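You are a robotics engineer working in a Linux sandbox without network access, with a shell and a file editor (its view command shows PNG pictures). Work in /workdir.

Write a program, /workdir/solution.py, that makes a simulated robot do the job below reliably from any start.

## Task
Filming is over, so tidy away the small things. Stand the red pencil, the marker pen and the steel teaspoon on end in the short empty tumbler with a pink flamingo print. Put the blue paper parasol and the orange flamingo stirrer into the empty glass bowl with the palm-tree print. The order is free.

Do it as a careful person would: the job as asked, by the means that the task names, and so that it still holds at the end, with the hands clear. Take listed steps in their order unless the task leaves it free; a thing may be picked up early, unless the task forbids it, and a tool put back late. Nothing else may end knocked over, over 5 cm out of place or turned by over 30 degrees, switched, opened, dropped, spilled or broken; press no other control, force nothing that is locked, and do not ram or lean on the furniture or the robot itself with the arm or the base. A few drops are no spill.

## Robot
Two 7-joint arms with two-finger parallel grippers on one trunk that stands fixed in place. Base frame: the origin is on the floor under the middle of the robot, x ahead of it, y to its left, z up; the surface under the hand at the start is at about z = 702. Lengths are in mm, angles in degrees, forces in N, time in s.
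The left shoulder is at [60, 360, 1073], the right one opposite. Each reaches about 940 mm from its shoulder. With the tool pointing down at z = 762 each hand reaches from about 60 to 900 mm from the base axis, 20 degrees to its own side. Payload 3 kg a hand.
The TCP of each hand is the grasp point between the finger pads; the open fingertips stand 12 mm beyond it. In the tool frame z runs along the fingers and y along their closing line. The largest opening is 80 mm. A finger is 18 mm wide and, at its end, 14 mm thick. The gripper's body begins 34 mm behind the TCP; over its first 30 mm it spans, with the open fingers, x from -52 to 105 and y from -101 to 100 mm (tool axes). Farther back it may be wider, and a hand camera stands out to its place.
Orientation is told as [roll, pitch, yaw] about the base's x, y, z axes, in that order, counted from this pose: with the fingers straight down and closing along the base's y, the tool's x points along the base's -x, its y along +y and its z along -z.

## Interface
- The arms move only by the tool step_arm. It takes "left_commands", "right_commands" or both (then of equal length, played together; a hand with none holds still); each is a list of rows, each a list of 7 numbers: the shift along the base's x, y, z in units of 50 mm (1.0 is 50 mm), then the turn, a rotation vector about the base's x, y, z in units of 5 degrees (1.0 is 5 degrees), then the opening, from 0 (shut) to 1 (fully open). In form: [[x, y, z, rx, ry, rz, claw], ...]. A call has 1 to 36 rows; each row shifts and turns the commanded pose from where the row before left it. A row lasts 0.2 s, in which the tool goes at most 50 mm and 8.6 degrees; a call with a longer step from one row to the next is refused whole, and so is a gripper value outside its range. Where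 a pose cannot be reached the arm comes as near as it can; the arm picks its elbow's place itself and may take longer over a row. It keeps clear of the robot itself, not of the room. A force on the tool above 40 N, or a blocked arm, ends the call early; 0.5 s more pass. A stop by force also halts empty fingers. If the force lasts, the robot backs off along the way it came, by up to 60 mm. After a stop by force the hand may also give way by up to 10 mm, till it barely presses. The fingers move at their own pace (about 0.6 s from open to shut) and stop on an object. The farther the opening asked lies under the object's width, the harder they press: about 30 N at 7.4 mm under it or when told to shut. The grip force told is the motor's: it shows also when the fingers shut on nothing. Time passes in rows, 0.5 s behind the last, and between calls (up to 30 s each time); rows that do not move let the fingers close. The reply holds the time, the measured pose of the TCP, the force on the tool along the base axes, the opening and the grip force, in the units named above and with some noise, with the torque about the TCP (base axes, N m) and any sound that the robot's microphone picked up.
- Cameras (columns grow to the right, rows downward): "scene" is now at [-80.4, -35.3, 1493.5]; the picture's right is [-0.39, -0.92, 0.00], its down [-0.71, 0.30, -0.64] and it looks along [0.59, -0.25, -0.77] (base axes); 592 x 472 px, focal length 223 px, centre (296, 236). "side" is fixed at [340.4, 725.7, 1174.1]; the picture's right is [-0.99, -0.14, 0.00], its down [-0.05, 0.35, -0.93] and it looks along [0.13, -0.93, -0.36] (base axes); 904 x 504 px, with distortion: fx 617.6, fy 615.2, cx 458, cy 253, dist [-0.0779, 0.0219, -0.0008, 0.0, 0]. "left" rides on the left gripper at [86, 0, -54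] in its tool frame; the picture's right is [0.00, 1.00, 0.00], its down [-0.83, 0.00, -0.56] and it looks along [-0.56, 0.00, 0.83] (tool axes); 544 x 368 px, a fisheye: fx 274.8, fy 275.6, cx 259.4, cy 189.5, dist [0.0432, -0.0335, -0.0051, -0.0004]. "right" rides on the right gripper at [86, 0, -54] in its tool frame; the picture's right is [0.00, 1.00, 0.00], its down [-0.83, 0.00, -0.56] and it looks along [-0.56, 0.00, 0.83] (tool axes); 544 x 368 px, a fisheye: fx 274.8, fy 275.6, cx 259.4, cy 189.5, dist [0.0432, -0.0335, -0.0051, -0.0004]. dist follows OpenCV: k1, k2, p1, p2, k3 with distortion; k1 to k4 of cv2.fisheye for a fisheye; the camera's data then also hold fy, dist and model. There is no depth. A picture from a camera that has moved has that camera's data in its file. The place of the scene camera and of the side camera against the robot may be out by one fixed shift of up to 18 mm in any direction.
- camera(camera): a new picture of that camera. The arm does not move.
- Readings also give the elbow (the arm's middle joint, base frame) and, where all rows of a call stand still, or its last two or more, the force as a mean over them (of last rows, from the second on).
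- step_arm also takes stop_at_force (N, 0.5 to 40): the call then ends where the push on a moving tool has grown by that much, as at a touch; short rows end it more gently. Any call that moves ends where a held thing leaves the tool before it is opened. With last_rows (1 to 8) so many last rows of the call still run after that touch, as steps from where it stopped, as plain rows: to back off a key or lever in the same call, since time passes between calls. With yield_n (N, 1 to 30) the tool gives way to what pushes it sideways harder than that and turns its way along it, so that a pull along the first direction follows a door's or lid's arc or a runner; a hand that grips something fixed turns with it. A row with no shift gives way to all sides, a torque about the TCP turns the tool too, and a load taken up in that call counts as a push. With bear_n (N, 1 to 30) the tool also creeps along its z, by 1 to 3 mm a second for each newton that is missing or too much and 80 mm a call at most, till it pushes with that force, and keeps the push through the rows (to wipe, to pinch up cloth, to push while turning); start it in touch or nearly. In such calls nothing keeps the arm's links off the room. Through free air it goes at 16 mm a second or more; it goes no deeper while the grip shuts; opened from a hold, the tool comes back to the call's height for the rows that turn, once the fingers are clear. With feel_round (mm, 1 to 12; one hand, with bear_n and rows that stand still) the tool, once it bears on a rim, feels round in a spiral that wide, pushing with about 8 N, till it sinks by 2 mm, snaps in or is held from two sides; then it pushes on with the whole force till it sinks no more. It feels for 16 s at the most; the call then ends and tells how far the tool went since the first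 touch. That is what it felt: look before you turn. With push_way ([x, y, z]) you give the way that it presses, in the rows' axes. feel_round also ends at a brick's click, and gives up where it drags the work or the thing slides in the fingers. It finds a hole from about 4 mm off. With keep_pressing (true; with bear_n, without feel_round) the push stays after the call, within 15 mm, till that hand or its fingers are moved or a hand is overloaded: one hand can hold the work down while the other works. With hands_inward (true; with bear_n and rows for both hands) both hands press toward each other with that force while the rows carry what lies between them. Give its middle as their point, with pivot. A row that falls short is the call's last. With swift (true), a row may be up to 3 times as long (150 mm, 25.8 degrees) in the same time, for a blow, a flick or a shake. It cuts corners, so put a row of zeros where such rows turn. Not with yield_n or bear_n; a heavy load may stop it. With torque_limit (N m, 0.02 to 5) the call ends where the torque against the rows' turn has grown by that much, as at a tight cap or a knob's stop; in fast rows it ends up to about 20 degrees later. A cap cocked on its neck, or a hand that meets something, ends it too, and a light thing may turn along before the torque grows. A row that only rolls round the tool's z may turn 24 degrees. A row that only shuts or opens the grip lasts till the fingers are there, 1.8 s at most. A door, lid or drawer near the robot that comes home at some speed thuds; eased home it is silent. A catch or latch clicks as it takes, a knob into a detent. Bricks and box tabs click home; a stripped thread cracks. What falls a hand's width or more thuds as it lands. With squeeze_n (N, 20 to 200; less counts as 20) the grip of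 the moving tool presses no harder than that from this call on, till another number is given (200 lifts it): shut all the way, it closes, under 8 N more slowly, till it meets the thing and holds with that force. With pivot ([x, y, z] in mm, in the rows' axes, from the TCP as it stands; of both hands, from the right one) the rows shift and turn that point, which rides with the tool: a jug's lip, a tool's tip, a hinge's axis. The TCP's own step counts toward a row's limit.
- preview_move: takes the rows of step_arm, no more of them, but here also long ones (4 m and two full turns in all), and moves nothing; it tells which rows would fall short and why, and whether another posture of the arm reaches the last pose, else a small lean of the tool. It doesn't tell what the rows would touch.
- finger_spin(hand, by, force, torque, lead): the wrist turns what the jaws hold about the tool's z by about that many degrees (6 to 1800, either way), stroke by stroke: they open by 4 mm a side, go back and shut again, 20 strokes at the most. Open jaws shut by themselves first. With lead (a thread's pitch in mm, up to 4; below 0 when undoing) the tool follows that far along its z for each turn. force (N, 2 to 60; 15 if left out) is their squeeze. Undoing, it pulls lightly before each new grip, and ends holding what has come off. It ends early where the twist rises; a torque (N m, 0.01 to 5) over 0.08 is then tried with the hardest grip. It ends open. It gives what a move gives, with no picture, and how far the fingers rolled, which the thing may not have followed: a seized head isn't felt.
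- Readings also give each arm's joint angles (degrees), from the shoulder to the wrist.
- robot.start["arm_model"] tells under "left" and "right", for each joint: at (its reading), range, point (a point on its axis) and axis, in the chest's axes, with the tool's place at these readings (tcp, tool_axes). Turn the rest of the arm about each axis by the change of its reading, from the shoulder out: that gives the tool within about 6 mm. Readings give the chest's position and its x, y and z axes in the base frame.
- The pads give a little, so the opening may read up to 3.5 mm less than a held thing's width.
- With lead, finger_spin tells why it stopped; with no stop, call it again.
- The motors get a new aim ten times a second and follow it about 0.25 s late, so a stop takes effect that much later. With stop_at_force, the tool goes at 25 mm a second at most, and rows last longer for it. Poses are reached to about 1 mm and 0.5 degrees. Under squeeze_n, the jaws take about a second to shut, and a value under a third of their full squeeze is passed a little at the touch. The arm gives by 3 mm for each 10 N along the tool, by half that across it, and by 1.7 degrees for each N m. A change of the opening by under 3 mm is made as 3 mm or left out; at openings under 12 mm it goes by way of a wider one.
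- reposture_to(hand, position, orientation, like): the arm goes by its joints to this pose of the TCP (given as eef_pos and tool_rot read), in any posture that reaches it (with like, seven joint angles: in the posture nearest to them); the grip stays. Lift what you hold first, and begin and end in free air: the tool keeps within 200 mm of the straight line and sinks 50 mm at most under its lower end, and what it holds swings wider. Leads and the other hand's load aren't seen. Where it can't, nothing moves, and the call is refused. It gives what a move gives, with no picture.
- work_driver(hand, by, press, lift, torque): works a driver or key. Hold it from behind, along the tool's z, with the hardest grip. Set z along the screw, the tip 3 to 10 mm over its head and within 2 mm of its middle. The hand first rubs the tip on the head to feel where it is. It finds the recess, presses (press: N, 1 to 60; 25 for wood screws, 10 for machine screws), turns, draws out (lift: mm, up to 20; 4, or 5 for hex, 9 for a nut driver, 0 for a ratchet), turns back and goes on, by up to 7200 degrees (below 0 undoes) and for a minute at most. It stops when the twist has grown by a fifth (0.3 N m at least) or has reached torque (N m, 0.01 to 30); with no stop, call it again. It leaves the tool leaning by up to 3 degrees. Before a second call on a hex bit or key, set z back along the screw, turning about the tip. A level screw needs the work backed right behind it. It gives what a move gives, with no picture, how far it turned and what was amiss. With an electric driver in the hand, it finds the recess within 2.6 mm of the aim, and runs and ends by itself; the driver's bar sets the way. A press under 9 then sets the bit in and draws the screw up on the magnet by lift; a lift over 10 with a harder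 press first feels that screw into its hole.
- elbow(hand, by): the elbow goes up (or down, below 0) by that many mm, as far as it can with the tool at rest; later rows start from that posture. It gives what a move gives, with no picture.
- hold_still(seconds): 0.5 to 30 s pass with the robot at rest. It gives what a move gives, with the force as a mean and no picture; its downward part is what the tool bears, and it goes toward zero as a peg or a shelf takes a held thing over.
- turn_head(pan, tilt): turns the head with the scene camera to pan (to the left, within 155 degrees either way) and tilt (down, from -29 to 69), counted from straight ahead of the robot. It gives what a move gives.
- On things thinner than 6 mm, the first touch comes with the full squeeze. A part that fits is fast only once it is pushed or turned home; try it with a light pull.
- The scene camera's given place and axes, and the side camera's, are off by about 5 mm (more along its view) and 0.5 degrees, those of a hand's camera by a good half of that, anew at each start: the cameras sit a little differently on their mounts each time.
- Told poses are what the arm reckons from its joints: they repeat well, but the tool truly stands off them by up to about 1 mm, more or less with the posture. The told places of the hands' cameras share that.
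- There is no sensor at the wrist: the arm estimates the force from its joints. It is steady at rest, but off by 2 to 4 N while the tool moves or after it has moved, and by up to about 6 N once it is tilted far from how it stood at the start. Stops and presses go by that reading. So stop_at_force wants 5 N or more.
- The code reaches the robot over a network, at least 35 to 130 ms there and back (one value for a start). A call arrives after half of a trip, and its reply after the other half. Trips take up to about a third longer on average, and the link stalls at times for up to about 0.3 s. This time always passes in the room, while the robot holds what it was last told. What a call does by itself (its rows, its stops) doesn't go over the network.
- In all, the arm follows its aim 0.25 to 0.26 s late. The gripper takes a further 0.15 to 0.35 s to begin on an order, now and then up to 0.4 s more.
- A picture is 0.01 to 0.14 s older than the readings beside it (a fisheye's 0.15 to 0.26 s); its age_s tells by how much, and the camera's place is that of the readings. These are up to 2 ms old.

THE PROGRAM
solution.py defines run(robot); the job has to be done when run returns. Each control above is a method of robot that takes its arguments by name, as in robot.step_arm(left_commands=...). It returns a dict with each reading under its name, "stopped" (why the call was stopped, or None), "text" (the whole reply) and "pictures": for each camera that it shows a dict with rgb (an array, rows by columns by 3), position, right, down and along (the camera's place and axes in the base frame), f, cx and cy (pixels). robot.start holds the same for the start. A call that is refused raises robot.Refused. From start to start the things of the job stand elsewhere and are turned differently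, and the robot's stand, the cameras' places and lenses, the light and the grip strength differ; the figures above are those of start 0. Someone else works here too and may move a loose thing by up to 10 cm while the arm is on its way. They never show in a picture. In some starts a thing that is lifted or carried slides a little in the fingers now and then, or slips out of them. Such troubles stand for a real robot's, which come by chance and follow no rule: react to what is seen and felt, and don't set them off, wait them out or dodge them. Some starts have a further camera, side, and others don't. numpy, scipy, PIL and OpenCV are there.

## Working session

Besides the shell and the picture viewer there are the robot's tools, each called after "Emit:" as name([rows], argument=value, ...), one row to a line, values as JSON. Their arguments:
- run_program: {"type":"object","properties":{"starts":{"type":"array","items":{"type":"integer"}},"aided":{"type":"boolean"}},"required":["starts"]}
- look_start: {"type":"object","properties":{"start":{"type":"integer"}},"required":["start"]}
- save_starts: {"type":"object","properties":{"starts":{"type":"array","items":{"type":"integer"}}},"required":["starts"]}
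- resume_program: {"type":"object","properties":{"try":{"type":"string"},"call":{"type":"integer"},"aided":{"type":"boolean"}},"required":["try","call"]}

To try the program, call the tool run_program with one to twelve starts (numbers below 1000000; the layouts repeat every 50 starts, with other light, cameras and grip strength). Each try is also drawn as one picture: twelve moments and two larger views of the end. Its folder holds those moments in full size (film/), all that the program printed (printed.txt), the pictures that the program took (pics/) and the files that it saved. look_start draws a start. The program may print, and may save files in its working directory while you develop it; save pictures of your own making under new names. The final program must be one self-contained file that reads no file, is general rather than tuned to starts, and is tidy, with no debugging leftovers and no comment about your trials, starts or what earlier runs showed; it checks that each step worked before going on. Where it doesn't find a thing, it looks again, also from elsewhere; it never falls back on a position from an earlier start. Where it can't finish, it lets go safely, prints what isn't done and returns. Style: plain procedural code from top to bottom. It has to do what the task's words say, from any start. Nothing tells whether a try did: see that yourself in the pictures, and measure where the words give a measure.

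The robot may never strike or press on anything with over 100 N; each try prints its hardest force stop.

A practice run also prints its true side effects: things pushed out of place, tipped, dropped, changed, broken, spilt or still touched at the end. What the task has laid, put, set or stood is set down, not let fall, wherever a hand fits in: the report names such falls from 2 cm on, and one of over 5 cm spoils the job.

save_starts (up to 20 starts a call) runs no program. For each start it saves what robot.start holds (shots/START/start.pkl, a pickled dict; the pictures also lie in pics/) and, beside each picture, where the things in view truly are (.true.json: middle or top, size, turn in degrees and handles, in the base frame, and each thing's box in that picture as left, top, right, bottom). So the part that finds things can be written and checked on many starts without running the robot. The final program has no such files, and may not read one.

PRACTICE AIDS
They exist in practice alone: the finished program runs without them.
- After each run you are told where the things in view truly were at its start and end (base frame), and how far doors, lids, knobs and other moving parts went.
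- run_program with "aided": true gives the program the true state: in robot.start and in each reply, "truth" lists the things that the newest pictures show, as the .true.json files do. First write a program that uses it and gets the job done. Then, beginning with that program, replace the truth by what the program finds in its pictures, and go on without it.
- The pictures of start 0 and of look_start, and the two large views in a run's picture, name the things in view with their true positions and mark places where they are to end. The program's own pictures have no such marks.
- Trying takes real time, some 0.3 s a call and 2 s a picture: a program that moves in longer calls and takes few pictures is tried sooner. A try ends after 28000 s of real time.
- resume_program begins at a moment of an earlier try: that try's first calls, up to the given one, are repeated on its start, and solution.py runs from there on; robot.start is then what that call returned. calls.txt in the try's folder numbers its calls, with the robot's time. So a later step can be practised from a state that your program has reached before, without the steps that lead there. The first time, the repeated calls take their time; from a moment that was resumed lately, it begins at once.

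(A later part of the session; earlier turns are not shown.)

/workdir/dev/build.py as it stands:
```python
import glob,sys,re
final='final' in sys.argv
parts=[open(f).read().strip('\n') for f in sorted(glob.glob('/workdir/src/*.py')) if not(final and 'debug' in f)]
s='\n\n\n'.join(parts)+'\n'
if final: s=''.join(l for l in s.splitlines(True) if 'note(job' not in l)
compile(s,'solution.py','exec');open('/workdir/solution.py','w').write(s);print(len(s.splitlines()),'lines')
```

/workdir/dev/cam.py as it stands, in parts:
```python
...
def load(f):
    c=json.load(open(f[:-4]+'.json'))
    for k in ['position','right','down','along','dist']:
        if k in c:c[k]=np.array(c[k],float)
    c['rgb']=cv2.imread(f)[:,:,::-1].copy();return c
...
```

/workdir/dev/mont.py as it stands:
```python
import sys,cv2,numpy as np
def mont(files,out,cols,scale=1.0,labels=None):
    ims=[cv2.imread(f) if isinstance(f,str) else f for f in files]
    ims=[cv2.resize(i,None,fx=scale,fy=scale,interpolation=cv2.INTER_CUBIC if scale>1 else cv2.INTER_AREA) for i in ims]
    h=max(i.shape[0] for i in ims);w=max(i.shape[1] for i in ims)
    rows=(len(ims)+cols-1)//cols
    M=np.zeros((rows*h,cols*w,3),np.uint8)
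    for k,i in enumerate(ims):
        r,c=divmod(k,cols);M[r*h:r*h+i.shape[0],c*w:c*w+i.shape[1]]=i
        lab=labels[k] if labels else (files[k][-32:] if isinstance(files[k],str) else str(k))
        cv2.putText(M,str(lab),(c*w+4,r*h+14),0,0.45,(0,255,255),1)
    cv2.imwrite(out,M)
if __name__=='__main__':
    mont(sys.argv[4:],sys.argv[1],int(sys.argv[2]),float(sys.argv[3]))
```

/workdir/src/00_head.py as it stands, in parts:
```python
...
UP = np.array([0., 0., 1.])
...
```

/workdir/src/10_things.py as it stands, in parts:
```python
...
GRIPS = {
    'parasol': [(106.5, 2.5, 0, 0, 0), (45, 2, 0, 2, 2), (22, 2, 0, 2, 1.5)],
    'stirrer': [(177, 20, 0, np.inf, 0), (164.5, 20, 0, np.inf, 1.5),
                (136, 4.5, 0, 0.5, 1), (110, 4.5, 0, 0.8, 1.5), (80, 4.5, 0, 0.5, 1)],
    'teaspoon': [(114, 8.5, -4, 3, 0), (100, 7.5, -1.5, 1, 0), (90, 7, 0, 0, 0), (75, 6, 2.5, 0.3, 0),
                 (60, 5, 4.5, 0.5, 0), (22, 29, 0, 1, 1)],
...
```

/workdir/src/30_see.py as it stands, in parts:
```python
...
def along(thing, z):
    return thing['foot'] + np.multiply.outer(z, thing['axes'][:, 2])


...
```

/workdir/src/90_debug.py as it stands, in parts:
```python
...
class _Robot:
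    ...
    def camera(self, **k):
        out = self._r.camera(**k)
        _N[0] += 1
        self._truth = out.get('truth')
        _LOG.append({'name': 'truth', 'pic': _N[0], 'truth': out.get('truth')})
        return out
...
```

```bash
cd /workdir && cat src/50_plan*
```

```text
# ---------------------------------------------------------------- planning a grip and a place

def pick_rows(table, rows):
    return {name: column[rows] for name, column in table.items()}


def add_reach(job, hand, poses, count):
    """Keeps the cheapest poses that the arm reaches, also at their offsets, with the awkwardness in their cost."""
    arm = job['arms'][hand]
    wrists = poses['p'] - 207 * poses['R'][:, :, 2]
    poses = pick_rows(poses, np.isfinite(poses['cost']) & (norm(wrists - arm['point'][1]) < 800))
    poses = pick_rows(poses, np.argsort(poses['cost'])[:count])
    if len(poses['cost']):
        poses['q'], awkward = inverse(arm, poses['p'], poses['R'])
        poses['cost'] = poses['cost'] + awkward + tightness(room(job, link_balls(arm, poses['q'])), 5, 15)
        poses = pick_rows(poses, np.isfinite(poses['cost']))
    for name in ('before', 'after'):
        if name in poses and len(poses['cost']):
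            poses['cost'] = poses['cost'] + 0.3 * inverse(arm, poses['p'] + poses[name], poses['R'], poses['q'])[1]
    order = np.argsort(poses['cost'])
    return pick_rows(poses, order[np.isfinite(poses['cost'][order])])


def fingertip_drop(R, gap):
    """How far the lowest corner of the fingers hangs under the TCP."""
    return -12 * R[..., 2, 2] + 9 * np.abs(R[..., 2, 0]) + (gap / 2 + 12) * np.abs(R[..., 2, 1])


def grip_axes(axis, side, tilt, flip):
    """Fingers that close across an axis, come from that side and tilt toward the foot; flip -1 turns the hand round."""
    cos, sin = np.cos(np.radians(tilt))[:, None], np.sin(np.radians(tilt))[:, None]
    return frame(-side * cos - axis * sin, flip[:, None] * (side * sin - axis * cos))


def grips(job, thing):
    """The ways to take hold of a thing that have room for the hand, as columns."""
    kind, axis = thing['kind'], thing['axes'][:, 2]
    lying, own = thing['where'] == 'table' and abs(axis[2]) < 0.5, body(thing)
    spot, tilt, flip, roll, skew = combinations(
        range(len(GRIPS[kind])), (-45, -35, -25, -12, 0, 12, 25, 35, 45, 60, 75, 82, 90), (1, -1),
        range(-20, 21, 10) if lying else range(-180, 180, 10), (0, -20, 20, -40, 40, -55, 55) if lying else (0,))
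    z, width, height, cost = np.array(GRIPS[kind], float)[spot.astype(int)].T[[0, 1, 2, 3 if lying else 4]]
    knob = z > LENGTH[kind]
    side = rotation(np.outer(roll, axis)) @ unit(UP - axis * axis[2] + [1e-3, 0, 0])
    straight = grip_axes(axis, side, tilt, flip)
    R, askew = rotation(side * skew[:, None]) @ straight, np.radians(np.abs(skew))
    gap = np.where(knob, KNOB_GAP, (width + 20 + 18 * np.sin(askew)) / np.cos(askew)).round()
    middle = along(thing, z) + lying * height[:, None] * UP
    p = middle - np.where(knob, 0, 2)[:, None] * R[:, :, 2]
    raised = (job['table'] + fingertip_drop(R, gap) - p[:, 2]).clip(0) / (-R[:, 2, 2]).clip(0.2)
    bite = middle[:, 2] - job['table'] - (gap + width + 24) / 2 * np.abs(R[:, 2, 1])
    cost = (cost + np.where(knob, ((90 - tilt) / 14) ** 2, (tilt / np.where(raised > 5, 38, 55)) ** 4)
            + (skew / 22) ** 2 + (R[:, 2, 1] / (0.2 if lying else 0.7)) ** 2)
    if kind == 'stirrer' and not lying:
        cost = cost + (width > 10) * 4 * (1 - (R[:, :, 1] @ thing['axes'][:, 1]) ** 2) ** 2
    rides_over = (skew != 0) * (18 * np.abs(R[:, 2, 0]) + 1 + job['table'] - middle[:, 2]).clip(0)
    cost = cost + 2 * rides_over
    for miss in job['misses'][kind]:
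        cost = cost + 1.2 * (z == miss['z']) + 0.8 * (tilt == miss['tilt']) + 2 * (skew * miss['skew'] != 0)
    cost[(bite < 1.5) | (gap > 78) | (knob != (tilt > 65)) | (R[:, 2, 2] > -0.2)] = np.inf
    if thing['where'] in ('glass', 'tumbler'):
        end, way = lower_end(kind, thing['foot'][None], thing['axes'][None])
        lift = np.tile(way * (job['rims'][thing['where']][2] - end[0, 2] + 30), (len(p), 1))
    else:
        lift = 100 * unit(UP - 0.5 * R[:, :, 2])
    found = pick_rows({'p': p - raised[:, None] * R[:, :, 2], 'R': R, 'straight': straight, 'gap': gap, 'width': width,
                       'z': z, 'tilt': tilt, 'flip': flip, 'skew': skew, 'touch': raised > 0,
                       'before': -60 * R[:, :, 2], 'after': lift, 'cost': cost}, cost < 14)
    under_canopy = {**job, 'rims': {name: rim for name, rim in job['rims'].items() if name != thing['where']}}
    for gap in set(found['gap']):
        rows, by_knob = pick_rows(found, found['gap'] == gap), gap == KNOB_GAP
        hands = [placed(hand_balls(gap * opening), rows['p'] + back * rows['before'], rows['R'])
                 for opening, back in ((1, 0), (1, 0.5), (0.6, 0), (0.2, 0))]
        gaps = [room(under_canopy if by_knob else job, balls, kind, FINGER_BALLS) for balls in hands]
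        gaps.append(gaps_to(hands[0][:, FINGER_BALLS:], own).min(1) + 6)
        found['cost'][found['gap'] == gap] += tightness(np.min(gaps, 0), 1.5 if lying or by_knob else 5, 6)
    return found


def hold_of(thing, p, R):
    """A thing's pose in the axes of a tool at p, R."""
    return {'kind': thing['kind'], 'foot': (thing['foot'] - p) @ R, 'axes': R.T @ thing['axes']}


def stances(job, kind):
    """Good poses for a thing in its vessel: its foot, the way along it, and a cost."""
    rim, floor = job['rims'][GOAL[kind]], job['table'] + FLOOR
    leans, backs, sideways = STANCES.get(kind, ((4, 10, 16, 22), (-8, 0, 8, 15), (0, -12, 12)))
    azimuth, lean, back, aside = combinations(range(0, 360, 15), leans, backs, sideways)
    ends = [*rim[:2], 0] - direction(azimuth) * back[:, None] + direction(azimuth + 90) * aside[:, None]
    ways = direction(azimuth, lean)
    balls = placed(thing_balls(kind), ends, frame(ways, direction(azimuth + 90)))
    ends[:, 2] = floor + 0.5 - (balls[..., 2] - balls[..., 3]).min(1)
    balls[..., 2] += ends[:, 2:]
    alone = {**job, 'things': {}, 'leaves': []}
    wall = np.min([room(alone, balls[:, 2:] + [0, 0, rise, 0], on_table=99) for rise in (0, 30, 60)], 0)
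    crowd = np.min([room({**job, 'rims': {}}, balls + [0, 0, rise, 0], kind, 99) for rise in (0, 20, 40)], 0)
    cost = 0.5 * tightness(wall, 1, 4) + 0.6 * tightness(crowd, -12, 8)
    cost = cost + {'parasol': np.minimum(np.abs(55 - lean) / 10, (170 - lean) / 20),
                   'stirrer': np.abs(aside) / 40}.get(kind, (22 - lean) / 60)
    best = np.arange(len(cost)).reshape(-1, len(backs) * len(sideways))
    best = best[np.arange(len(best)), cost[best].argmin(1)]
    best = best[np.isfinite(cost[best])]
    return ends[best], ways[best], cost[best]


def places_in_vessel(job, hand, hold, options):
    """Tool poses that put the held thing into its vessel, the best first."""
    kind, (ends, ways, cost) = hold['kind'], options
    end, way = hold['foot'], hold['axes'][:, 2]
    if kind in EITHER_END and -end @ way < LENGTH[kind] / 2:
        end, way = end + LENGTH[kind] * way, -way
    stance, roll, hang = combinations(range(len(ends)), range(0, 360, 20), (0, 11) if -end @ way < 110 else (0,))
    stance = stance.astype(int)
    R = rotation(ways[stance] * roll[:, None]) @ frame(ways, UP)[stance] @ frame(way, [1, 0, 0.3]).T
    rise = job['rims'][GOAL[kind]][2] + 40 - job['table']
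    found = {'p': ends[stance] + np.outer(hang, UP) - R @ end, 'R': R, 'before': np.outer(rise - hang, UP),
             'after': -50 * R[:, :, 2], 'end': ends[stance],
             'cost': cost[stance] + hang / 15 + (lean_of(-R[:, :, 2]) / 65) ** 4 + (R[:, 2, 1] / 0.5) ** 2}
    found = pick_rows(found, found['cost'] < 8)
    found['cost'] += tightness(room(job, placed(hand_balls(hold['gap']), found['p'], found['R']), kind), 3, 8)
    return add_reach(job, hand, found, 700)


def places_on_table(job, hand, hold):
    """Tool poses that lay the held thing on a free spot within easy reach of both arms, the best first."""
    kind = hold['kind']
    x, y, azimuth, lean = combinations(range(380, 701, 40), range(-200, 201, 40), range(0, 360, 30),
                                       (25, 45, 60, 70, 82, 90, 98, 110))
    ways = direction(azimuth, lean)
    R = frame(ways, -UP) @ frame(hold['axes'][:, 2], [0.01, 0, 1]).T
    middles = np.c_[x, y, np.full_like(x, job['table'] + LYING_HEIGHT[kind])]
    p = middles - R @ along(hold, LENGTH[kind] / 2)
    lowest = np.minimum(placed(body(hold), p, R)[..., 2].min(1) - 1, p[:, 2] - fingertip_drop(R, hold['gap']))
    raised = (job['table'] - lowest).clip(0)
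    p[:, 2] += raised
    cost = (tightness(room(job, placed(body(hold), p, R), kind, 999), 15, 40) + 0.5 * ways[:, 0] + raised / 5
            + tightness(room(job, placed(hand_balls(40), p, R), kind, FINGER_BALLS), 5) + np.hypot(x - 520, y) / 200
            + np.abs(lean - (70 if kind == 'parasol' else 90)) / 10)
    cost[np.any((middles[:, :2] < job['corners'][0] + 90) | (middles[:, :2] > job['corners'][1] - 90), 1)] = np.inf
    return add_reach(job, hand, {'p': p, 'R': R, 'before': np.tile(90 * UP, (len(p), 1)), 'after': -50 * R[:, :, 2],
                                 'cost': cost}, 400)


def plan_move(job, thing):
    """The best hand and grip to bring a thing to its vessel, or else to a handier spot on the table."""
    kind, plans = thing['kind'], []
    found, options = grips(job, thing), stances(job, kind)
    for hand in HANDS:
        reached, tried = add_reach(job, hand, found, 2500), set()
        for row in range(len(reached['cost'])):
            grip = {**pick_rows(reached, row), 'hand': hand}
            grip['hold'] = {**hold_of(thing, grip['p'], grip['straight']), 'gap': grip['width'] + 14}
            if row == 0:
                plans.append({**grip, 'goal': 'table', 'total': grip['cost'] + 7 + 4 * job['shifts'][kind]})
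            family = grip['z'], grip['tilt'], grip['flip']
            hanging = max(grip['z'], LENGTH[kind] - grip['z']) if kind in EITHER_END else grip['z']
            if family in tried or hanging < 88 and kind != 'parasol':
                continue
            if len(tried) >= 12 or grip['cost'] > min(plan['total'] for plan in plans) - 1:
                break
            tried.add(family)
            places = places_in_vessel(job, hand, grip['hold'], options)
            if len(places['cost']):
                plans.append({**grip, 'goal': GOAL[kind], 'total': grip['cost'] + places['cost'][0]})
    return min(plans, key=lambda plan: plan['total'], default=None)


def rake_poses(job, rake, share):
    """The tool's poses at this share of a raking stroke, in which the fingers come upright by and by."""
    R = tool_pose(rake['azimuth'], rake['tilt'] * (1 - 0.7 * share), rake['spin'])
    p = rake['start'] + 90 * share * rake['way']
    p[..., 2] = job['table'] + fingertip_drop(R, 0) + 0.7
    return p, R


def plan_rake(job, thing):
    """A way to set shut fingers behind a lying thing that no grip reaches, and to sweep it toward a shoulder."""
    kind, axis, plans = thing['kind'], thing['axes'][:, 2], []
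    z, veer, behind, turn, tilt, spin = combinations(
        np.linspace(5, LENGTH[kind] - 5, 14), range(-60, 61, 15), (6, 10, 16, 24),
        range(-40, 41, 10), (0, 15, 25, 30, 35, 45), (0, 45, -45, 90, -90, 180))
    radius, own = np.interp(z, *np.array(THINGS[kind]['shape']).T), body(thing)
    for hand in HANDS:
        outward = azimuth_of(along(thing, z) - job['arms'][hand]['point'][0])
        way = -direction(outward + veer)
        rakes = {'start': along(thing, z) - way * behind[:, None], 'way': way,
                 'azimuth': outward + turn, 'tilt': tilt, 'spin': spin}
        rakes['p'], rakes['R'] = rake_poses(job, rakes, 0)
        clearance = behind * norm(np.cross(way, axis)) - radius - 14 * np.abs(direction(outward + turn) @ axis)
        rakes['cost'] = (tightness(clearance, -8, 5) + (veer / 50) ** 2 + 4 * (way @ axis) ** 2 + (spin % 180 > 0)
                         + 4 * np.abs(z / LENGTH[kind] - 0.5))
        rakes = add_reach(job, hand, {**rakes, 'before': np.tile(60 * UP, (len(z), 1))}, 20000)
        if len(rakes['cost']):
            poses = [rake_poses(job, rakes, share) for share in (0, 0.3, 0.6, 1)]
            gaps = [room(job, placed(hand_balls(0), p + rise * UP, R), kind, FINGER_BALLS)
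                    for p, R in poses for rise in (0, 35, 70)]
            gaps.append(gaps_to(placed(hand_balls(0), *poses[0]), own).min(1) + 14)
            swept = placed(thing_balls(kind), thing['foot'] + 60 * rakes['way'], thing['axes'])
            rakes['cost'] += tightness(np.min(gaps, 0), 3) + tightness(room(job, swept, kind, 999), -99, 90)
            plans.append({**pick_rows(rakes, rakes['cost'].argmin()), 'hand': hand, 'goal': 'nearer'})
    return min((plan for plan in plans if np.isfinite(plan['cost'])), key=lambda plan: plan['cost'], default=None)
```

```bash
cd /workdir && awk '$0 ~ /t=?.*/' runs/024_start554/calls.txt | sed -n 95,125p | cut -c1-220; cat src/60_move* | sed -n 1,140p; ls runs/024_start554 runs/024_start554/pics | head -30
```

```text
139 412.2 s step_arm
141 416.9 s step_arm
143 422.4 s step_arm
145 424.6 s step_arm
146 427.4 s step_arm
147 429.4 s step_arm
148 430.5 s step_arm
149 433.1 s step_arm
150 438.8 s step_arm
151 440.2 s step_arm
152 442.4 s step_arm
153 444.3 s step_arm
154 446.7 s step_arm
155 449.6 s step_arm
157 453.9 s step_arm
159 457.7 s step_arm
161 470.9 s step_arm
163 472.6 s step_arm
164 475.2 s step_arm
165 477.2 s step_arm
166 478.4 s step_arm
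167 480.2 s step_arm
168 485.2 s step_arm
169 490.4 s step_arm
172 493.0 s step_arm
173 494.0 s step_arm
174 498.4 s step_arm
176 500.5 s step_arm
177 502.9 s step_arm
178 508.5 s step_arm
179 513.1 s step_arm
# ---------------------------------------------------------------- moving and looking

# Detours of a route: how far up, how far toward the shoulder, and how soon after the route's ends.
DETOURS = ((0, 0, 1), (40, 0, 4), (80, 0, 4), (60, 60, 5), (130, 0, 5), (110, 110, 6), (190, 0, 6), (100, 0, 30),
           (60, 150, 6), (180, 180, 6), (200, 0, 30))


def pose(job, hand):
    now = job['now']
    return (np.array(now[hand + '_eef_pos'], float),
            Rotation.from_euler('xyz', now[hand + '_tool_rot'], degrees=True).as_matrix() @ TOOL_DOWN)


def joints(job, hand):
    return np.array(job['now'][hand + '_joint angles'], float)


def other(hand):
    return HANDS[1 - HANDS.index(hand)]


def follow(job, hand, path, pace=30., rest=0, **options):
    """Goes through the poses at pace mm a row; tells whether the tool got to the last one."""
    (p0, R0), rows, claw = pose(job, hand), [], float(job['gap'][hand]) / 80
    for p, R in path:
        shift, turn = p - p0, rotation_vector(R @ R0.T)
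        count = int(max(1, np.ceil(norm(shift) / pace), np.ceil(norm(turn) / min(8, pace / 3))))
        rows += [[*map(float, shift / count / 50), *map(float, turn / count / 5), claw]] * count
        p0, R0 = p, R
    rows += [[0] * 6 + [claw]] * rest
    for first in range(0, len(rows), 36):
        job['now'] = job['robot'].step_arm(**{hand + '_commands': rows[first:first + 36]}, **options)
        if job['now']['stopped']:
            note(job, hand, 'STOP', job['now']['stopped'][:110], 'short', (p0 - pose(job, hand)[0]).round(1))
            return False
    p, R = pose(job, hand)
    if norm(p - p0) > 3 or norm(rotation_vector(R @ R0.T)) > 2: note(job, hand, 'OFF', (p - p0).round(1), norm(rotation_vector(R @ R0.T)).round(1), joints(job, hand))
    return norm(p - p0) < 3 and norm(rotation_vector(R @ R0.T)) < 2


def shift(job, hand, by, pace=20., **options):
    p, R = pose(job, hand)
    return follow(job, hand, [(p + by, R)], pace, **options)


def set_gap(job, hand, gap):
    """Moves the fingers, waits for them, and gives the opening that they reach."""
    job['gap'][hand] = gap
    for _ in range(3):
        follow(job, hand, [], rest=5)
        if not job['now']['stopped']:
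            break
    return job['now'][hand + '_finger_gap']


def release(job, hand, where):
    """Notes that the held thing has left the hand, and where it is to be looked for."""
    hold, (p, R) = job['hold'][hand], pose(job, hand)
    job['things'][hold['kind']] = {'kind': hold['kind'], 'where': where, 'foot': p + R @ hold['foot'],
                                   'axes': R @ hold['axes'], 'seen': False}
    job['hold'][hand] = None


def holding(job, hand):
    """Whether the fingers still stand on the thing that they took."""
    hold, (p, R) = job['hold'][hand], pose(job, hand)
    if hold and job['now'][hand + '_finger_gap'] < 0.6:
        ends = p + along(hold, np.array([0, LENGTH[hold['kind']]])) @ R.T
        note(job, 'LOST', hold['kind'], p.round())
        release(job, hand, vessel_at(job, ends[ends[:, 2].argmin()]))
    return job['hold'][hand] is not None


def load_balls(job, hand):
    """The hand and what it holds."""
    hold = job['hold'][hand]
    return np.vstack([hand_balls(max(job['gap'][hand], 20))] + ([body(hold)] if hold else []))


def arm_balls(job, hand, tool_balls):
    """An arm as it stands now, with these balls at its tool."""
    return np.vstack([placed(tool_balls, *pose(job, hand)), link_balls(job['arms'][hand], joints(job, hand)[None])[0]])


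def arm_room(job, hand, p, R, q):
    """For rows of poses, the least gap from this arm to the things, and to the other arm less a margin."""
    second = arm_balls(job, other(hand), load_balls(job, other(hand)))
    if job['hold'][other(hand)]:
        second = np.vstack([second, second - [0, 0, 60, 0], second - [0, 0, 125, 0]])
    balls = np.concatenate([placed(load_balls(job, hand), p, R), link_balls(job['arms'][hand], q)], 1)
    return np.minimum(room(job, balls), gaps_to(balls, second).min(-1) - 30)


def route(job, hand, p, R, q):
    """Poses that turn all joints evenly to q, with as much of a detour as it takes; and the room or reach they lack."""
    arm, q0, (p0, R0), routes = job['arms'][hand], joints(job, hand), pose(job, hand), []
    share = np.linspace(0, 1, int(max(np.abs(q - q0).max() / 6, norm(p - p0) / 35)) + 4)
    angles = q0 + np.outer(share, q - q0)
    even, turns = forward(arm, angles)[:2]
    even += np.outer(1 - share, p0 - even[0]) + np.outer(share, p - even[-1])
    turns[0], turns[-1] = R0, R
    gaps = arm_room(job, hand, even, turns, angles)
    wanted = np.minimum(30, np.minimum(gaps[0] + 0.1 * norm(even - p0), gaps[-1] + 0.1 * norm(even - p)) - 3)
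    inward = unit((arm['point'][0] - even) * [1, 1, 0])
    for rise, pull, steep in DETOURS:
        path = even + (rise * UP + pull * inward) * np.clip(steep * np.minimum(share, 1 - share), 0, 1)[:, None]
        reached = inverse(arm, path, turns, angles)[0] if rise else angles
        short = (norm(forward(arm, reached)[0] - path)[1:-1].max() - 1).clip(0) if rise else 0
        lack = (wanted - arm_room(job, hand, path, turns, reached)).max().clip(0) + short
        routes.append((list(zip(path[1:], turns[1:])), lack))
        if lack == 0:
            break
    return min(routes, key=lambda found: found[1])


def travel(job, hand, p, R, q):
    """Goes through free air to a pose, and tries again from where it is if it falls short; a slip ends it."""
    held = holding(job, hand)
    for _ in range(3):
        path, lack = route(job, hand, p, R, q)
        note(job, hand, 'route lacks', round(lack, 1)) if lack > 8 else None
        arrived = lack < 22 and follow(job, hand, path, 28 if held else 42, rest=2)
        if holding(job, hand) != held:
            return False
        if arrived:
            return True
        shift(job, hand, 40 * UP)
    return False


def go_to(job, hand, p, R):
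    q, awkward = inverse(job['arms'][hand], np.array([p], float), R[None])
    return np.isfinite(awkward[0]) and travel(job, hand, np.array(p, float), R, q[0])


def park(job, hand):
    side = 1 if hand == 'left' else -1
    spot = np.array([380., 560 * side, job['table'] + 380])
    return norm(pose(job, hand)[0] - spot) < 10 or go_to(job, hand, spot, tool_pose(20 * side, 0))

runs/024_start554:
calls.txt
film
film.png
log.pkl
notes.txt
pics
printed.txt
solution.py

runs/024_start554/pics:
000_left.json
000_left.png
000_right.json
000_right.png
000_scene.json
000_scene.png
000_side.json
000_side.png
001_left.json
001_left.png
002_right.json
002_right.png
006_left.json
006_left.png
008_left.json
008_left.png
011_left.json
011_left.png
013_left.json
```

```bash
cd /workdir && grep -n "" runs/024_start554/calls.txt | awk '$2>=316 && $2<=412' | cut -d: -f2- | tr '\n' ';'; echo; cat dev/ld.py; cat src/90_debug.py
```

```text
97 316.2 s step_arm;98 316.3 s camera;99 324.5 s step_arm;100 324.6 s camera;101 326.1 s step_arm;102 328.8 s step_arm;103 331.0 s step_arm;104 333.0 s step_arm;105 334.8 s step_arm;106 337.4 s step_arm;107 337.4 s camera;108 344.2 s step_arm;109 344.3 s camera;110 352.5 s step_arm;111 352.6 s camera;112 354.5 s step_arm;113 357.3 s step_arm;114 359.3 s step_arm;115 361.3 s step_arm;116 362.8 s step_arm;117 365.8 s step_arm;118 365.8 s camera;119 370.4 s step_arm;120 370.5 s camera;121 375.8 s step_arm;122 375.9 s camera;123 377.4 s step_arm;124 380.0 s step_arm;125 382.0 s step_arm;126 384.0 s step_arm;127 385.5 s step_arm;128 388.9 s step_arm;129 388.9 s camera;130 393.6 s step_arm;131 393.6 s camera;132 399.0 s step_arm;133 399.1 s camera;134 400.6 s step_arm;135 403.4 s step_arm;136 405.3 s step_arm;137 407.3 s step_arm;138 408.9 s step_arm;
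import glob,pickle,sys,time,numpy as np,os
np.set_printoptions(precision=2,suppress=True,linewidth=200)
sys.path.insert(0,'/workdir/dev')
from mont import mont
for f in sorted(glob.glob('/workdir/src/*.py')): exec(compile(open(f).read(),f,'exec'))
warnings.simplefilter('ignore')
def truth_of(t):
    T={}
    for x in t:
        if x['name']=='flamingo tumbler' and x['centre'][0]>900: continue
        T[x['name']]=x
    return T
def tool_of(c):
    A=np.array([c['right'],c['down'],c['along']]).T;B=np.array([[0,1,0],[-.83,0,-.56],[-.56,0,.83]]).T
    R=A@np.linalg.inv(B);return np.array(c['position'])-R@CAMERA,R
import cam
class Run:
    def __init__(s,d):
        s.d=d if os.path.isdir(d) else glob.glob('/workdir/runs/'+d+'*')[0]
        s.log=pickle.load(open(s.d+'/log.pkl','rb'));s.files=sorted(f for f in glob.glob(s.d+'/pics/*.png') if not os.path.basename(f).startswith('000'))
        s.vs={e['pic']:e for e in s.log if e['name']=='view'};s.truth={e['pic']:truth_of(e['truth'] or []) for e in s.log if e['name']=='truth'}
        s.mount=[e for e in s.log if 'job' in e][-1]['job']['mount'];s.cache={}
    def view(s,i):
        if i not in s.cache:
            e=s.vs[i];s.cache[i]=blanked(make_view(cam.load(s.files[i-1]),e['hand'],s.mount[e['hand']]),e['balls']);s.cache[i]['id']=i
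        return s.cache[i]
    def un(s,x):
        if isinstance(x,tuple) and len(x)==2 and isinstance(x[0],str) and x[0]=='view': return s.view(x[1])
        if isinstance(x,list): return [s.un(y) for y in x]
        return x
    def calls(s,name): return [e for e in s.log if e['name']==name]
    def true(s,kind,pic):
        for i in range(pic,0,-1):
            if NAMES[kind] in s.truth[i]: return s.truth[i][NAMES[kind]]
NAMES={'pencil':'pencil','marker':'marker pen','teaspoon':'teaspoon','parasol':'paper cocktail parasol','stirrer':'flamingo stirrer','tumbler':'flamingo tumbler','bowl':'medium palm-print bowl'}
def surveys(only=None):
    for f in sorted(glob.glob('/workdir/runs/00[78]_*/survey.pkl')):
        n=int(f.split('start')[1].split('/')[0])
        if only and n not in only: continue
        v,t,s=pickle.load(open(f,'rb'))
        views=[blanked(make_view(c,h,np.zeros(6)),placed(hand_balls(80)[:14]+[0,0,0,3],*tool_of(c))) for h,c in v]
        cf=f[:-4]+'_cal2.pkl'
        if os.path.exists(cf):
            e,z,c=pickle.load(open(cf,'rb'))
            for w in views: mounted(w,e[w['hand']])
        else:
            t0=time.time();e,z,c=calibrate(views);print(n,z,c.round().tolist(),time.time()-t0);pickle.dump((e,z,c),open(cf,'wb'))
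        s['corners']=c
        yield n,views,z,truth_of(t),s

import copy as _copy, pickle as _pickle
_LOG = []
_N = [0]
def note(job, *words):
    if 'robot' not in job: return print('%4.0f' % job['now']['t'] if 'now' in job else '', *words)
    with open('notes.txt', 'a') as f: print('%4.0f' % job['now']['t'], *[w.tolist() if isinstance(w, np.generic) else w for w in words], file=f)
def _snap(job):
    return _copy.deepcopy({k: ({a: b for a, b in v.items() if a not in ('pictures', 'arm_model', 'text')} if k == 'now' else v) for k, v in job.items() if k != 'robot'})
def _ids(x):
    if isinstance(x, dict) and 'rgb' in x: return ('view', x['id'])
    if isinstance(x, (list, tuple)): return [_ids(y) for y in x]
    return _copy.deepcopy(x)
def _logged(name):
    inner = globals()[name]
    def outer(job, *a, **k):
        entry = {'name': name, 'job': _snap(job), 'args': _ids(a), 'kw': _ids(k), 'pic': _N[0]}
        _LOG.append(entry)
        out = inner(job, *a, **k)
        entry['out'] = _ids(out)
        return out
    globals()[name] = outer
class _Robot:
    def __init__(self, robot): self._r = robot
    def __getattr__(self, name): return getattr(self._r, name)
    def camera(self, **k):
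        out = self._r.camera(**k)
        _N[0] += 1
        self._truth = out.get('truth')
        _LOG.append({'name': 'truth', 'pic': _N[0], 'truth': out.get('truth')})
        return out
_blanked = blanked
def blanked(view, balls):
    fresh = 'id' not in view
    view = _blanked(view, balls)
    if fresh:
        view['id'] = _N[0]
        if _N[0]: _LOG.append({'name': 'view', 'pic': _N[0], 'hand': view['hand'], 'balls': balls})
    return view
_run = run
def run(robot):
    for name in ('recognise', 'check_hold', 'track_vessel', 'pick_up', 'still_there', 'map_vessels', 'plan_move', 'let_go'):
        if name in globals(): _logged(name)
    try:
        _run(_Robot(robot))
    finally:
        _pickle.dump(_LOG, open('log.pkl', 'wb'))
```

```bash
cd /workdir && cat > solution.py <<'EOF'
import numpy as np
def show(r, tag):
    for x in r.get('truth') or []:
        if x['name'] == 'teaspoon': print(tag, x)
    print(tag, r['left_eef_pos'], r['left_tool_rot'], r['left_finger_gap'], r['left_grip_force'], r['left_contact_force'])
def run(robot):
    show(robot.start, 'start')
    show(robot.camera(camera='left'), 'pic')
    show(robot.step_arm(left_commands=[[0,0,0.1,0,0,0,0]]*8), 'lift')
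    show(robot.camera(camera='left'), 'pic')
EOF
```

```text
(no output)
```

Emit:
resume_program(try="024_start554", call=103, aided=true)

```text
start 554: the program crashed; ended at 331 s after 1 calls; force stops 0; side effects: teaspoon is still touched; picture: runs/025_start554/film.png
truly, at the start (base frame, mm): pencil middle [357.0, 171.0, 706.0], turned -171.0 degrees; flamingo tumbler middle [606.0, -111.0, 745.0], turned 13.0 degrees; marker pen middle [457.0, -12.0, 711.0], turned 36.0 degrees; teaspoon middle [889.0, 168.0, 709.0], turned 51.0 degrees; paper cocktail parasol middle [871.0, 19.0, 830.0], turned -85.0 degrees; medium palm-print bowl middle [625.0, -275.0, 742.0], turned -85.0 degrees; flamingo stirrer middle [888.0, 29.0, 808.0], turned -89.0 degrees; big palm-print bowl middle [850.0, -206.0, 758.0], turned -90.0 degrees; potted climbing plant middle [740.0, -470.0, 815.0], turned -90.0 degrees; palm-print tumbler middle [470.0, -350.0, 745.0], turned -90.0 degrees; spotted paper straw middle [892.0, 15.0, 825.0], turned -88.0 degrees
truly, at the end (base frame, mm): pencil middle [357.0, 171.0, 706.0], turned -171.0 degrees; flamingo tumbler middle [606.0, -111.0, 745.0], turned 13.0 degrees; marker pen middle [457.0, -12.0, 711.0], turned 36.0 degrees; teaspoon middle [892.0, 167.0, 709.0], turned 46.0 degrees; paper cocktail parasol middle [618.0, -278.0, 726.0], turned -134.0 degrees; medium palm-print bowl middle [625.0, -275.0, 742.0], turned -85.0 degrees; flamingo stirrer middle [613.0, -243.0, 760.0], turned 152.0 degrees; tall flamingo glass middle [879.0, 20.0, 782.0], turned -90.0 degrees; spotted paper straw middle [891.0, 14.0, 825.0], turned -83.0 degrees; big palm-print bowl middle [850.0, -206.0, 758.0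], turned -90.0 degrees; flour scoop middle [380.0, -570.0, 723.0], turned -90.0 degrees; small nursery pot middle [545.0, -520.0, 744.0], turned -90.0 degrees; pull-out reading board middle [950.0, -215.0, 662.0], slid to 150.0 (shut 0.0, open 150.0); wooden spoon middle [250.0, -570.0, 710.0], turned -90.0 degrees; small flamingo bowl middle [330.0, -340.0, 738.0], turned -90.0 degrees; palm-print tumbler middle [470.0, -350.0, 745.0], turned -90.0 degrees
truly, parts that move: kitchen scale tare button slides from 0 (shut) to 2 (open) mm: -0 at the start, -0 to -0 on the way, -0 at the end; left table drawer slides from 0 (shut) to 300 (open) mm: 0 at the start, 0 to 0 on the way, 0 at the end; pull-out reading board slides from 0 (shut) to 150 (open) mm: 150 at the start, 150 to 150 on the way, 150 at the end
start {'name': 'teaspoon', 'centre': [892.0, 167.0, 709.0], 'size': [140.0, 29.0, 14.0], 'yaw': 46.0, 'tilt': 1, 'foot_top_z': [702.0, 716.0], 'handles': [[879.0, 153.0, 709.0]]}
start [872.3, 152.5, 721.6] [-9.9, -15.0, 32.2] 0.0 17.2 [-0.2, -0.9, 3.3]
pic {'name': 'teaspoon', 'centre': [892.0, 167.0, 709.0], 'size': [140.0, 29.0, 14.0], 'yaw': 46.0, 'tilt': 1, 'foot_top_z': [702.0, 716.0], 'handles': [[879.0, 153.0, 709.0]]}
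Traceback (most recent call last):
  File "solution.py", line 8, in run
    show(robot.camera(camera='left'), 'pic')
    ~~~~^^^^^^^^^^^^^^^^^^^^^^^^^^^^^^^^^^^^
  File "solution.py", line 5, in show
    print(tag, r['left_eef_pos'], r['left_tool_rot'], r['left_finger_gap'], r['left_grip_force'], r['left_contact_force'])
               ~^^^^^^^^^^^^^^^^
KeyError: 'left_eef_pos'
```

```bash
cd /workdir && python3 dev/build.py && ls runs/025_start554/pics runs/025_start554/film && python3 -c "
import cv2,glob
f=sorted(glob.glob('runs/025_start554/pics/*left.png'))[-1]
a=cv2.imread(f); cv2.imwrite('view/a.png',cv2.resize(a,None,fx=2.2,fy=2.2,interpolation=cv2.INTER_CUBIC))"
```

```text
1558 lines
runs/025_start554/film:
00_0s.png
01_14s.png
02_36s.png
03_52s.png
04_105s.png
05_132s.png
06_162s.png
07_184s.png
08_230s.png
09_257s.png
10_309s.png
11_331s.png

runs/025_start554/pics:
131_left.json
131_left.png
```

View /workdir/view/a.png

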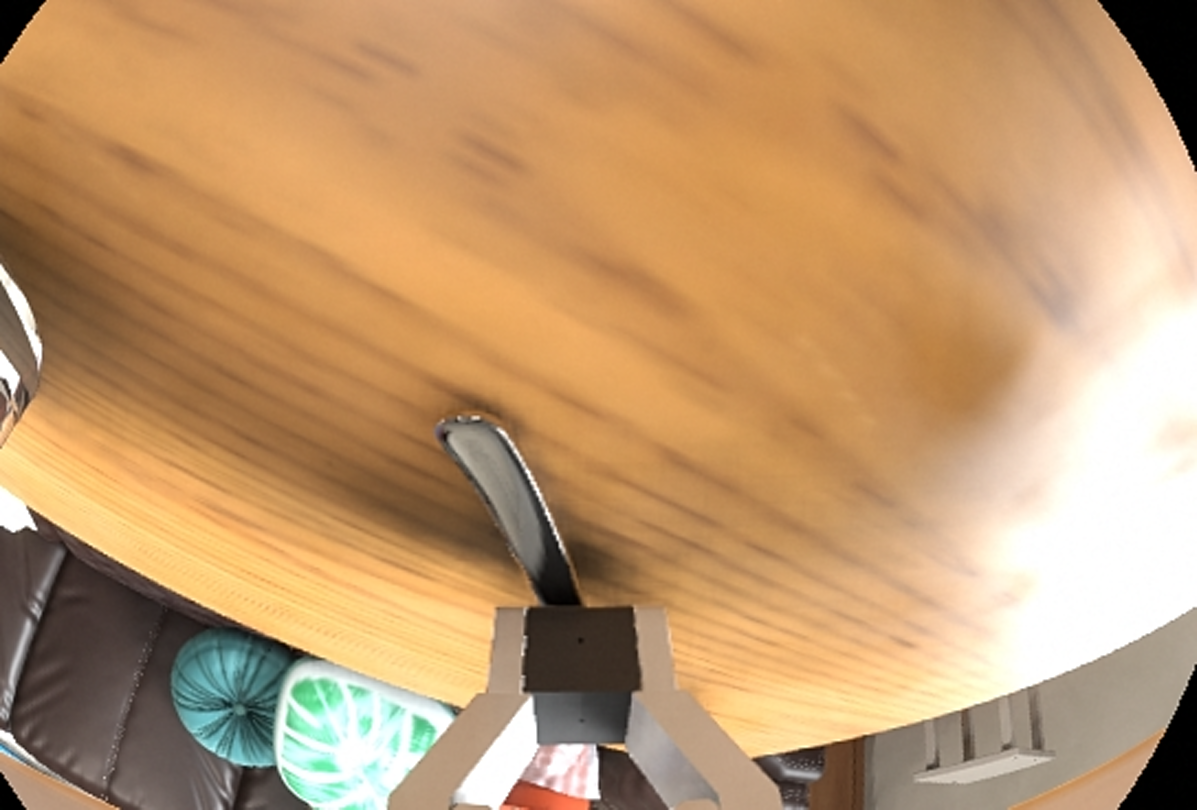

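```bash
cd /workdir && cat > dev/t_bite.py <<'EOF'
exec(open('/workdir/dev/ld.py').read())
import re
rows=[]
for d in sorted(glob.glob('/workdir/runs/0[12]*_start*')):
    if not os.path.exists(d+'/log.pkl') or int(os.path.basename(d)[:3])<12: continue
    try: log=pickle.load(open(d+'/log.pkl','rb'))
    except Exception: continue
    notes=open(d+'/notes.txt').read().splitlines()
    for e in log:
        if e['name']!='pick_up' or 'out' not in e: continue
        th,pl=e['args']
        if th['where']!='table' or th['kind'] not in ('teaspoon','pencil'): continue
        t0=e['job']['now']['t']
        g=[n for n in notes if ' grip ' in n and t0<=float(n.split()[0])<t0+32]
        if not g: continue
        R=pl['R'];h=[x[2] for x in GRIPS[th['kind']] if x[0]==pl['z']]
        if not h: continue
        mid=along(th,np.array([pl['z']]))[0]+h[0]*UP
        bite=mid[2]-e['job']['table']-(pl['gap']+pl['width']+24)/2*abs(R[2,1])
        rows.append((th['kind'],round(bite,1),os.path.basename(d),int(t0),pl['z'],pl['tilt'],pl.get('skew',0),pl['gap'],round(abs(R[2,1]),2),round(abs(R[2,0]),2),e['out'],g[0].split(None,3)[3]))
for r in sorted(rows): 
    if r[0]=='teaspoon' or not r[-2] or r[1]<3: print(*r)
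EOF
python3 dev/t_bite.py
```

```text
teaspoon 1.6 015_start12 387 90.0 35.0 0 35.0 0.16 0.61 False 0.0 for 7.0 [ 0.  -0.6 -0.7]
teaspoon 1.6 015_start12 419 90.0 35.0 0 35.0 0.16 0.61 False 0.0 for 7.0 [-0.5 -0.7 -1.4]
teaspoon 1.6 015_start12 448 90.0 35.0 0 35.0 0.16 0.61 False 0.0 for 7.0 [ 0.3 -0.3  0.2]
teaspoon 1.6 015_start12 476 90.0 35.0 0 35.0 0.16 0.61 False 0.0 for 7.0 [ 0.5 -0.1 -0.9]
teaspoon 1.6 019_start29 358 90.0 12.0 20.0 35.0 0.16 0.15 True 1.4 for 7.0 [-0.   0.7 -0.2]
teaspoon 1.6 021_start150 333 90.0 12.0 -20.0 35.0 0.16 0.26 True 1.6 for 7.0 [-0.3 -0.1 -0.7]
teaspoon 1.6 021_start614 377 90.0 0.0 20.0 35.0 0.16 0.06 True 1.9 for 7.0 [-0.6 -0.2  1.6]
teaspoon 1.6 021_start715 318 90.0 25.0 -40.0 50.0 0.13 0.31 False 0.0 for 7.0 [-0.6 -0.6  1.3]
teaspoon 1.6 021_start928 337 90.0 0.0 20.0 35.0 0.16 0.06 True 1.6 for 7.0 [-0.6 -0.9  2.1]
teaspoon 1.6 024_start1629 348 90.0 12.0 20.0 35.0 0.16 0.15 False 0.0 for 7.0 [-0.4  0.6  1.6]
teaspoon 1.6 024_start554 316 90.0 12.0 -20.0 35.0 0.16 0.26 False 0.0 for 7.0 [-0.3  0.7  1.2]
teaspoon 1.6 024_start554 370 60.0 25.0 -20.0 33.0 0.32 0.5 False 0.0 for 5.0 [-2.2 -0.6  2.5]
teaspoon 1.6 024_start554 393 60.0 25.0 -20.0 33.0 0.32 0.5 False 0.0 for 5.0 [-0.8 -0.2  1.6]
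teaspoon 1.6 024_start614 327 90.0 -12.0 -20.0 35.0 0.16 0.26 True 1.9 for 7.0 [1.4 1.1 4.7]
teaspoon 1.9 015_start13 465 90.0 25.0 0 27.0 0.17 0.42 True 6.4 for 7.0 [ 0.1 -0.7 -1.1]
teaspoon 2.0 019_start23 331 90.0 25.0 0.0 27.0 0.17 0.42 False 0.0 for 7.0 [0.3 0.6 1.6]
teaspoon 2.0 020_start756 319 90.0 0.0 0.0 27.0 0.17 0.0 True 6.0 for 7.0 [ 0.4 -0.3 -0.6]
teaspoon 2.0 024_start1523 381 90.0 25.0 0.0 27.0 0.17 0.42 True 6.1 for 7.0 [-0.2  0.  -0.3]
teaspoon 2.0 024_start554 344 90.0 25.0 0.0 27.0 0.17 0.42 False 0.0 for 7.0 [-0.6 -0.6  1.1]
teaspoon 2.3 024_start453 322 60.0 0.0 0.0 25.0 0.34 0.0 True 4.1 for 5.0 [ 0.9  0.4 -0.2]
teaspoon 3.0 015_start11 640 114.0 25.0 0 28.0 0.0 0.42 True 7.9 for 8.5 [0.4 0.4 0.5]
teaspoon 3.0 015_start12 504 114.0 35.0 0 28.0 0.0 0.57 True 7.8 for 8.5 [-0.4 -0.9 -0.8]
teaspoon 5.5 012_start10 338 100.0 25.0 0 28.0 0.0 0.42 False 7.3 for 7.5 [-0.9  1.2  0.2]
teaspoon 5.5 012_start10 401 100.0 25.0 0 28.0 0.0 0.42 True 7.3 for 7.5 [0.1 0.3 0. ]
teaspoon 5.5 012_start6 342 100.0 12.0 0 28.0 0.0 0.21 True 7.0 for 7.5 [-0.6  0.   0.5]
teaspoon 5.5 012_start7 325 100.0 25.0 0 28.0 0.0 0.42 True 6.8 for 7.5 [ 1.2  0.1 -0.2]
teaspoon 5.5 015_start11 793 100.0 25.0 0 28.0 0.0 0.42 True 6.7 for 7.5 [ 0.4 -0.4  0.3]
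teaspoon 5.5 015_start12 341 100.0 12.0 0 28.0 0.0 0.21 True 6.9 for 7.5 [ 1.1  0.2 -0.5]
teaspoon 5.5 015_start13 421 100.0 25.0 0 28.0 0.0 0.42 True 7.0 for 7.5 [ 0.5 -0.4  0.3]
teaspoon 5.5 019_start23 368 100.0 12.0 -40.0 51.0 0.0 0.21 True 7.1 for 7.5 [-0.1  0.7  0.4]
teaspoon 5.5 021_start453 332 100.0 12.0 0.0 28.0 0.0 0.21 True 7.0 for 7.5 [0.3 0.6 0.1]
teaspoon 5.5 021_start715 369 100.0 25.0 0.0 28.0 0.0 0.42 True 6.8 for 7.5 [-0.2 -0.1  0.2]
teaspoon 5.5 024_start1002 321 100.0 12.0 0.0 28.0 0.0 0.21 True 6.9 for 7.5 [-0.4  0.2  0.7]
teaspoon 5.5 024_start1317 325 100.0 12.0 0.0 28.0 0.0 0.21 True 7.0 for 7.5 [-0.5  0.2  0.4]
teaspoon 5.5 024_start150 350 100.0 12.0 -20.0 36.0 0.0 0.21 True 1.6 for 7.5 [ 0.1 -1.4  0.2]
teaspoon 5.5 024_start554 457 100.0 12.0 0.0 28.0 0.0 0.21 True 6.8 for 7.5 [0.5 0.8 0.6]
teaspoon 6.8 024_start1629 297 60.0 -12.0 0.0 25.0 0.17 0.2 True 4.3 for 5.0 [0.1 0.8 0.7]
teaspoon 7.0 012_start14 309 22.0 -12.0 0 49.0 0.0 0.21 False 6.5 for 7.0 [ 0.9  0.4 -0.3]
teaspoon 7.0 012_start14 325 90.0 -12.0 0 27.0 0.0 0.21 True 6.5 for 7.0 [ 0.9  0.4 -0.3]
teaspoon 7.0 012_start14 392 90.0 25.0 0 27.0 0.0 0.42 True 6.5 for 7.0 [-1.3  0.5  0.5]
teaspoon 7.0 012_start3 324 22.0 12.0 0 49.0 0.0 0.21 True 27.0 for 29.0 [1.1 0.1 1. ]
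teaspoon 7.0 012_start3 382 90.0 25.0 0 27.0 0.0 0.42 True 6.4 for 7.0 [-0.3  0.   0.1]
teaspoon 7.0 012_start8 323 90.0 25.0 0 27.0 0.0 0.42 True 6.1 for 7.0 [-0.4 -0.   0.1]
teaspoon 7.0 015_start11 679 90.0 0.0 0 27.0 0.0 0.0 True 1.9 for 7.0 [1.7 1.1 0.5]
teaspoon 7.0 015_start11 740 90.0 25.0 0 27.0 0.0 0.42 True 6.0 for 7.0 [-0.9 -0.7  0.4]
teaspoon 7.0 015_start13 387 90.0 25.0 0 27.0 0.0 0.42 False 0.0 for 7.0 [0.6 0.5 0.1]
teaspoon 7.0 015_start15 299 22.0 -25.0 0 49.0 0.0 0.42 True 27.5 for 29.0 [ 1.3 -0.3  0.7]
teaspoon 7.0 015_start15 346 90.0 25.0 0 27.0 0.0 0.42 True 6.5 for 7.0 [ 0.6 -0.5  0.1]
teaspoon 7.0 019_start22 297 90.0 25.0 0.0 27.0 0.0 0.42 True 6.2 for 7.0 [-0.1  0.7  1. ]
teaspoon 7.0 019_start24 309 90.0 0.0 -20.0 35.0 0.0 0.0 False 26.8 for 29.0 [-0.2  0.4 -0. ]
teaspoon 7.0 019_start24 325 22.0 -12.0 0.0 49.0 0.0 0.21 True 26.8 for 29.0 [-0.2  0.4 -0. ]
teaspoon 7.0 019_start24 352 22.0 -35.0 0.0 49.0 0.0 0.57 True 27.1 for 29.0 [ 0.5 -1.1 -0. ]
teaspoon 7.0 019_start24 423 90.0 12.0 0.0 27.0 0.0 0.21 True 6.8 for 7.0 [-0.4  0.7  0.4]
teaspoon 7.0 019_start24 492 90.0 25.0 0.0 27.0 0.0 0.42 True 7.0 for 7.0 [1.4 0.1 0.1]
teaspoon 7.0 019_start25 301 90.0 12.0 20.0 35.0 0.0 0.21 True 1.9 for 7.0 [-0.6 -0.2 -0.7]
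teaspoon 7.0 019_start27 309 90.0 0.0 0.0 27.0 0.0 0.0 True 6.5 for 7.0 [ 0.1 -0.3 -0.2]
teaspoon 7.0 019_start29 319 22.0 -12.0 0.0 49.0 0.0 0.21 True 27.4 for 29.0 [-0.  -0.3  0.3]
teaspoon 7.0 020_start1160 365 90.0 25.0 0.0 27.0 0.0 0.42 True 6.5 for 7.0 [-1.   0.3  0.2]
teaspoon 7.0 020_start352 440 90.0 25.0 0.0 27.0 0.0 0.42 True 6.3 for 7.0 [-0.   0.3 -0.1]
teaspoon 7.0 020_start655 366 90.0 25.0 0.0 27.0 0.0 0.42 True 6.4 for 7.0 [-0.3 -1.  -0.5]
teaspoon 7.0 020_start857 412 90.0 25.0 0.0 27.0 0.0 0.42 True 6.7 for 7.0 [-0.5 -0.   0.5]
teaspoon 7.0 021_start209 571 22.0 -12.0 20.0 59.0 0.0 0.21 True 28.9 for 29.0 [-0.6  0.5  1.2]
teaspoon 7.0 021_start209 611 90.0 25.0 0.0 27.0 0.0 0.42 True 6.5 for 7.0 [0.8 0.  1. ]
teaspoon 7.0 021_start311 314 90.0 25.0 0.0 27.0 0.0 0.42 True 6.4 for 7.0 [0.4 0.4 0.6]
teaspoon 7.0 021_start412 301 90.0 12.0 0.0 27.0 0.0 0.21 True 6.3 for 7.0 [ 0.3 -0.9  0.3]
teaspoon 7.0 021_start513 290 90.0 25.0 0.0 27.0 0.0 0.42 True 6.4 for 7.0 [-0.1 -0.4  0.1]
teaspoon 7.0 021_start614 316 22.0 -12.0 0.0 49.0 0.0 0.21 False 26.5 for 29.0 [ 1.6 -0.4  0.9]
teaspoon 7.0 021_start614 331 22.0 -35.0 0.0 49.0 0.0 0.57 True 26.5 for 29.0 [ 1.6 -0.4  0.9]
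teaspoon 7.0 021_start826 315 90.0 35.0 0.0 27.0 0.0 0.57 True 6.5 for 7.0 [0.2 0.9 0.8]
teaspoon 7.0 021_start958 305 90.0 25.0 0.0 27.0 0.0 0.42 True 6.2 for 7.0 [-0.8  0.4  2. ]
teaspoon 7.0 024_start1105 299 90.0 25.0 0.0 27.0 0.0 0.42 True 6.4 for 7.0 [-0.1 -0.1 -0.1]
teaspoon 7.0 024_start1207 335 90.0 35.0 0.0 27.0 0.0 0.57 True 6.8 for 7.0 [ 0.7  0.5 -0.1]
teaspoon 7.0 024_start1421 336 90.0 25.0 0.0 27.0 0.0 0.42 True 6.4 for 7.0 [-0.  -1.1  0.2]
teaspoon 7.0 024_start1629 385 90.0 0.0 0.0 27.0 0.0 0.0 True 6.1 for 7.0 [0.1 0.7 0.3]
teaspoon 7.0 024_start209 320 22.0 -12.0 20.0 59.0 0.0 0.21 True 29.2 for 29.0 [1.5 0.3 1.1]
teaspoon 7.0 024_start209 363 90.0 12.0 0.0 27.0 0.0 0.21 True 6.5 for 7.0 [ 0.4 -0.1  1.3]
teaspoon 7.0 024_start453 373 90.0 25.0 0.0 27.0 0.0 0.42 False 6.4 for 7.0 [ 0.1 -0.9  0.4]
teaspoon 7.0 024_start453 416 90.0 25.0 0.0 27.0 0.0 0.42 True 6.4 for 7.0 [ 0.1 -0.2  0.4]
teaspoon 9.5 012_start6 298 75.0 -12.0 0 26.0 0.0 0.21 True 5.7 for 6.0 [ 0.1  0.1 -0. ]
teaspoon 9.5 024_start554 416 75.0 35.0 -40.0 49.0 0.0 0.57 True 2.5 for 6.0 [-1.1  0.3  0.6]
```

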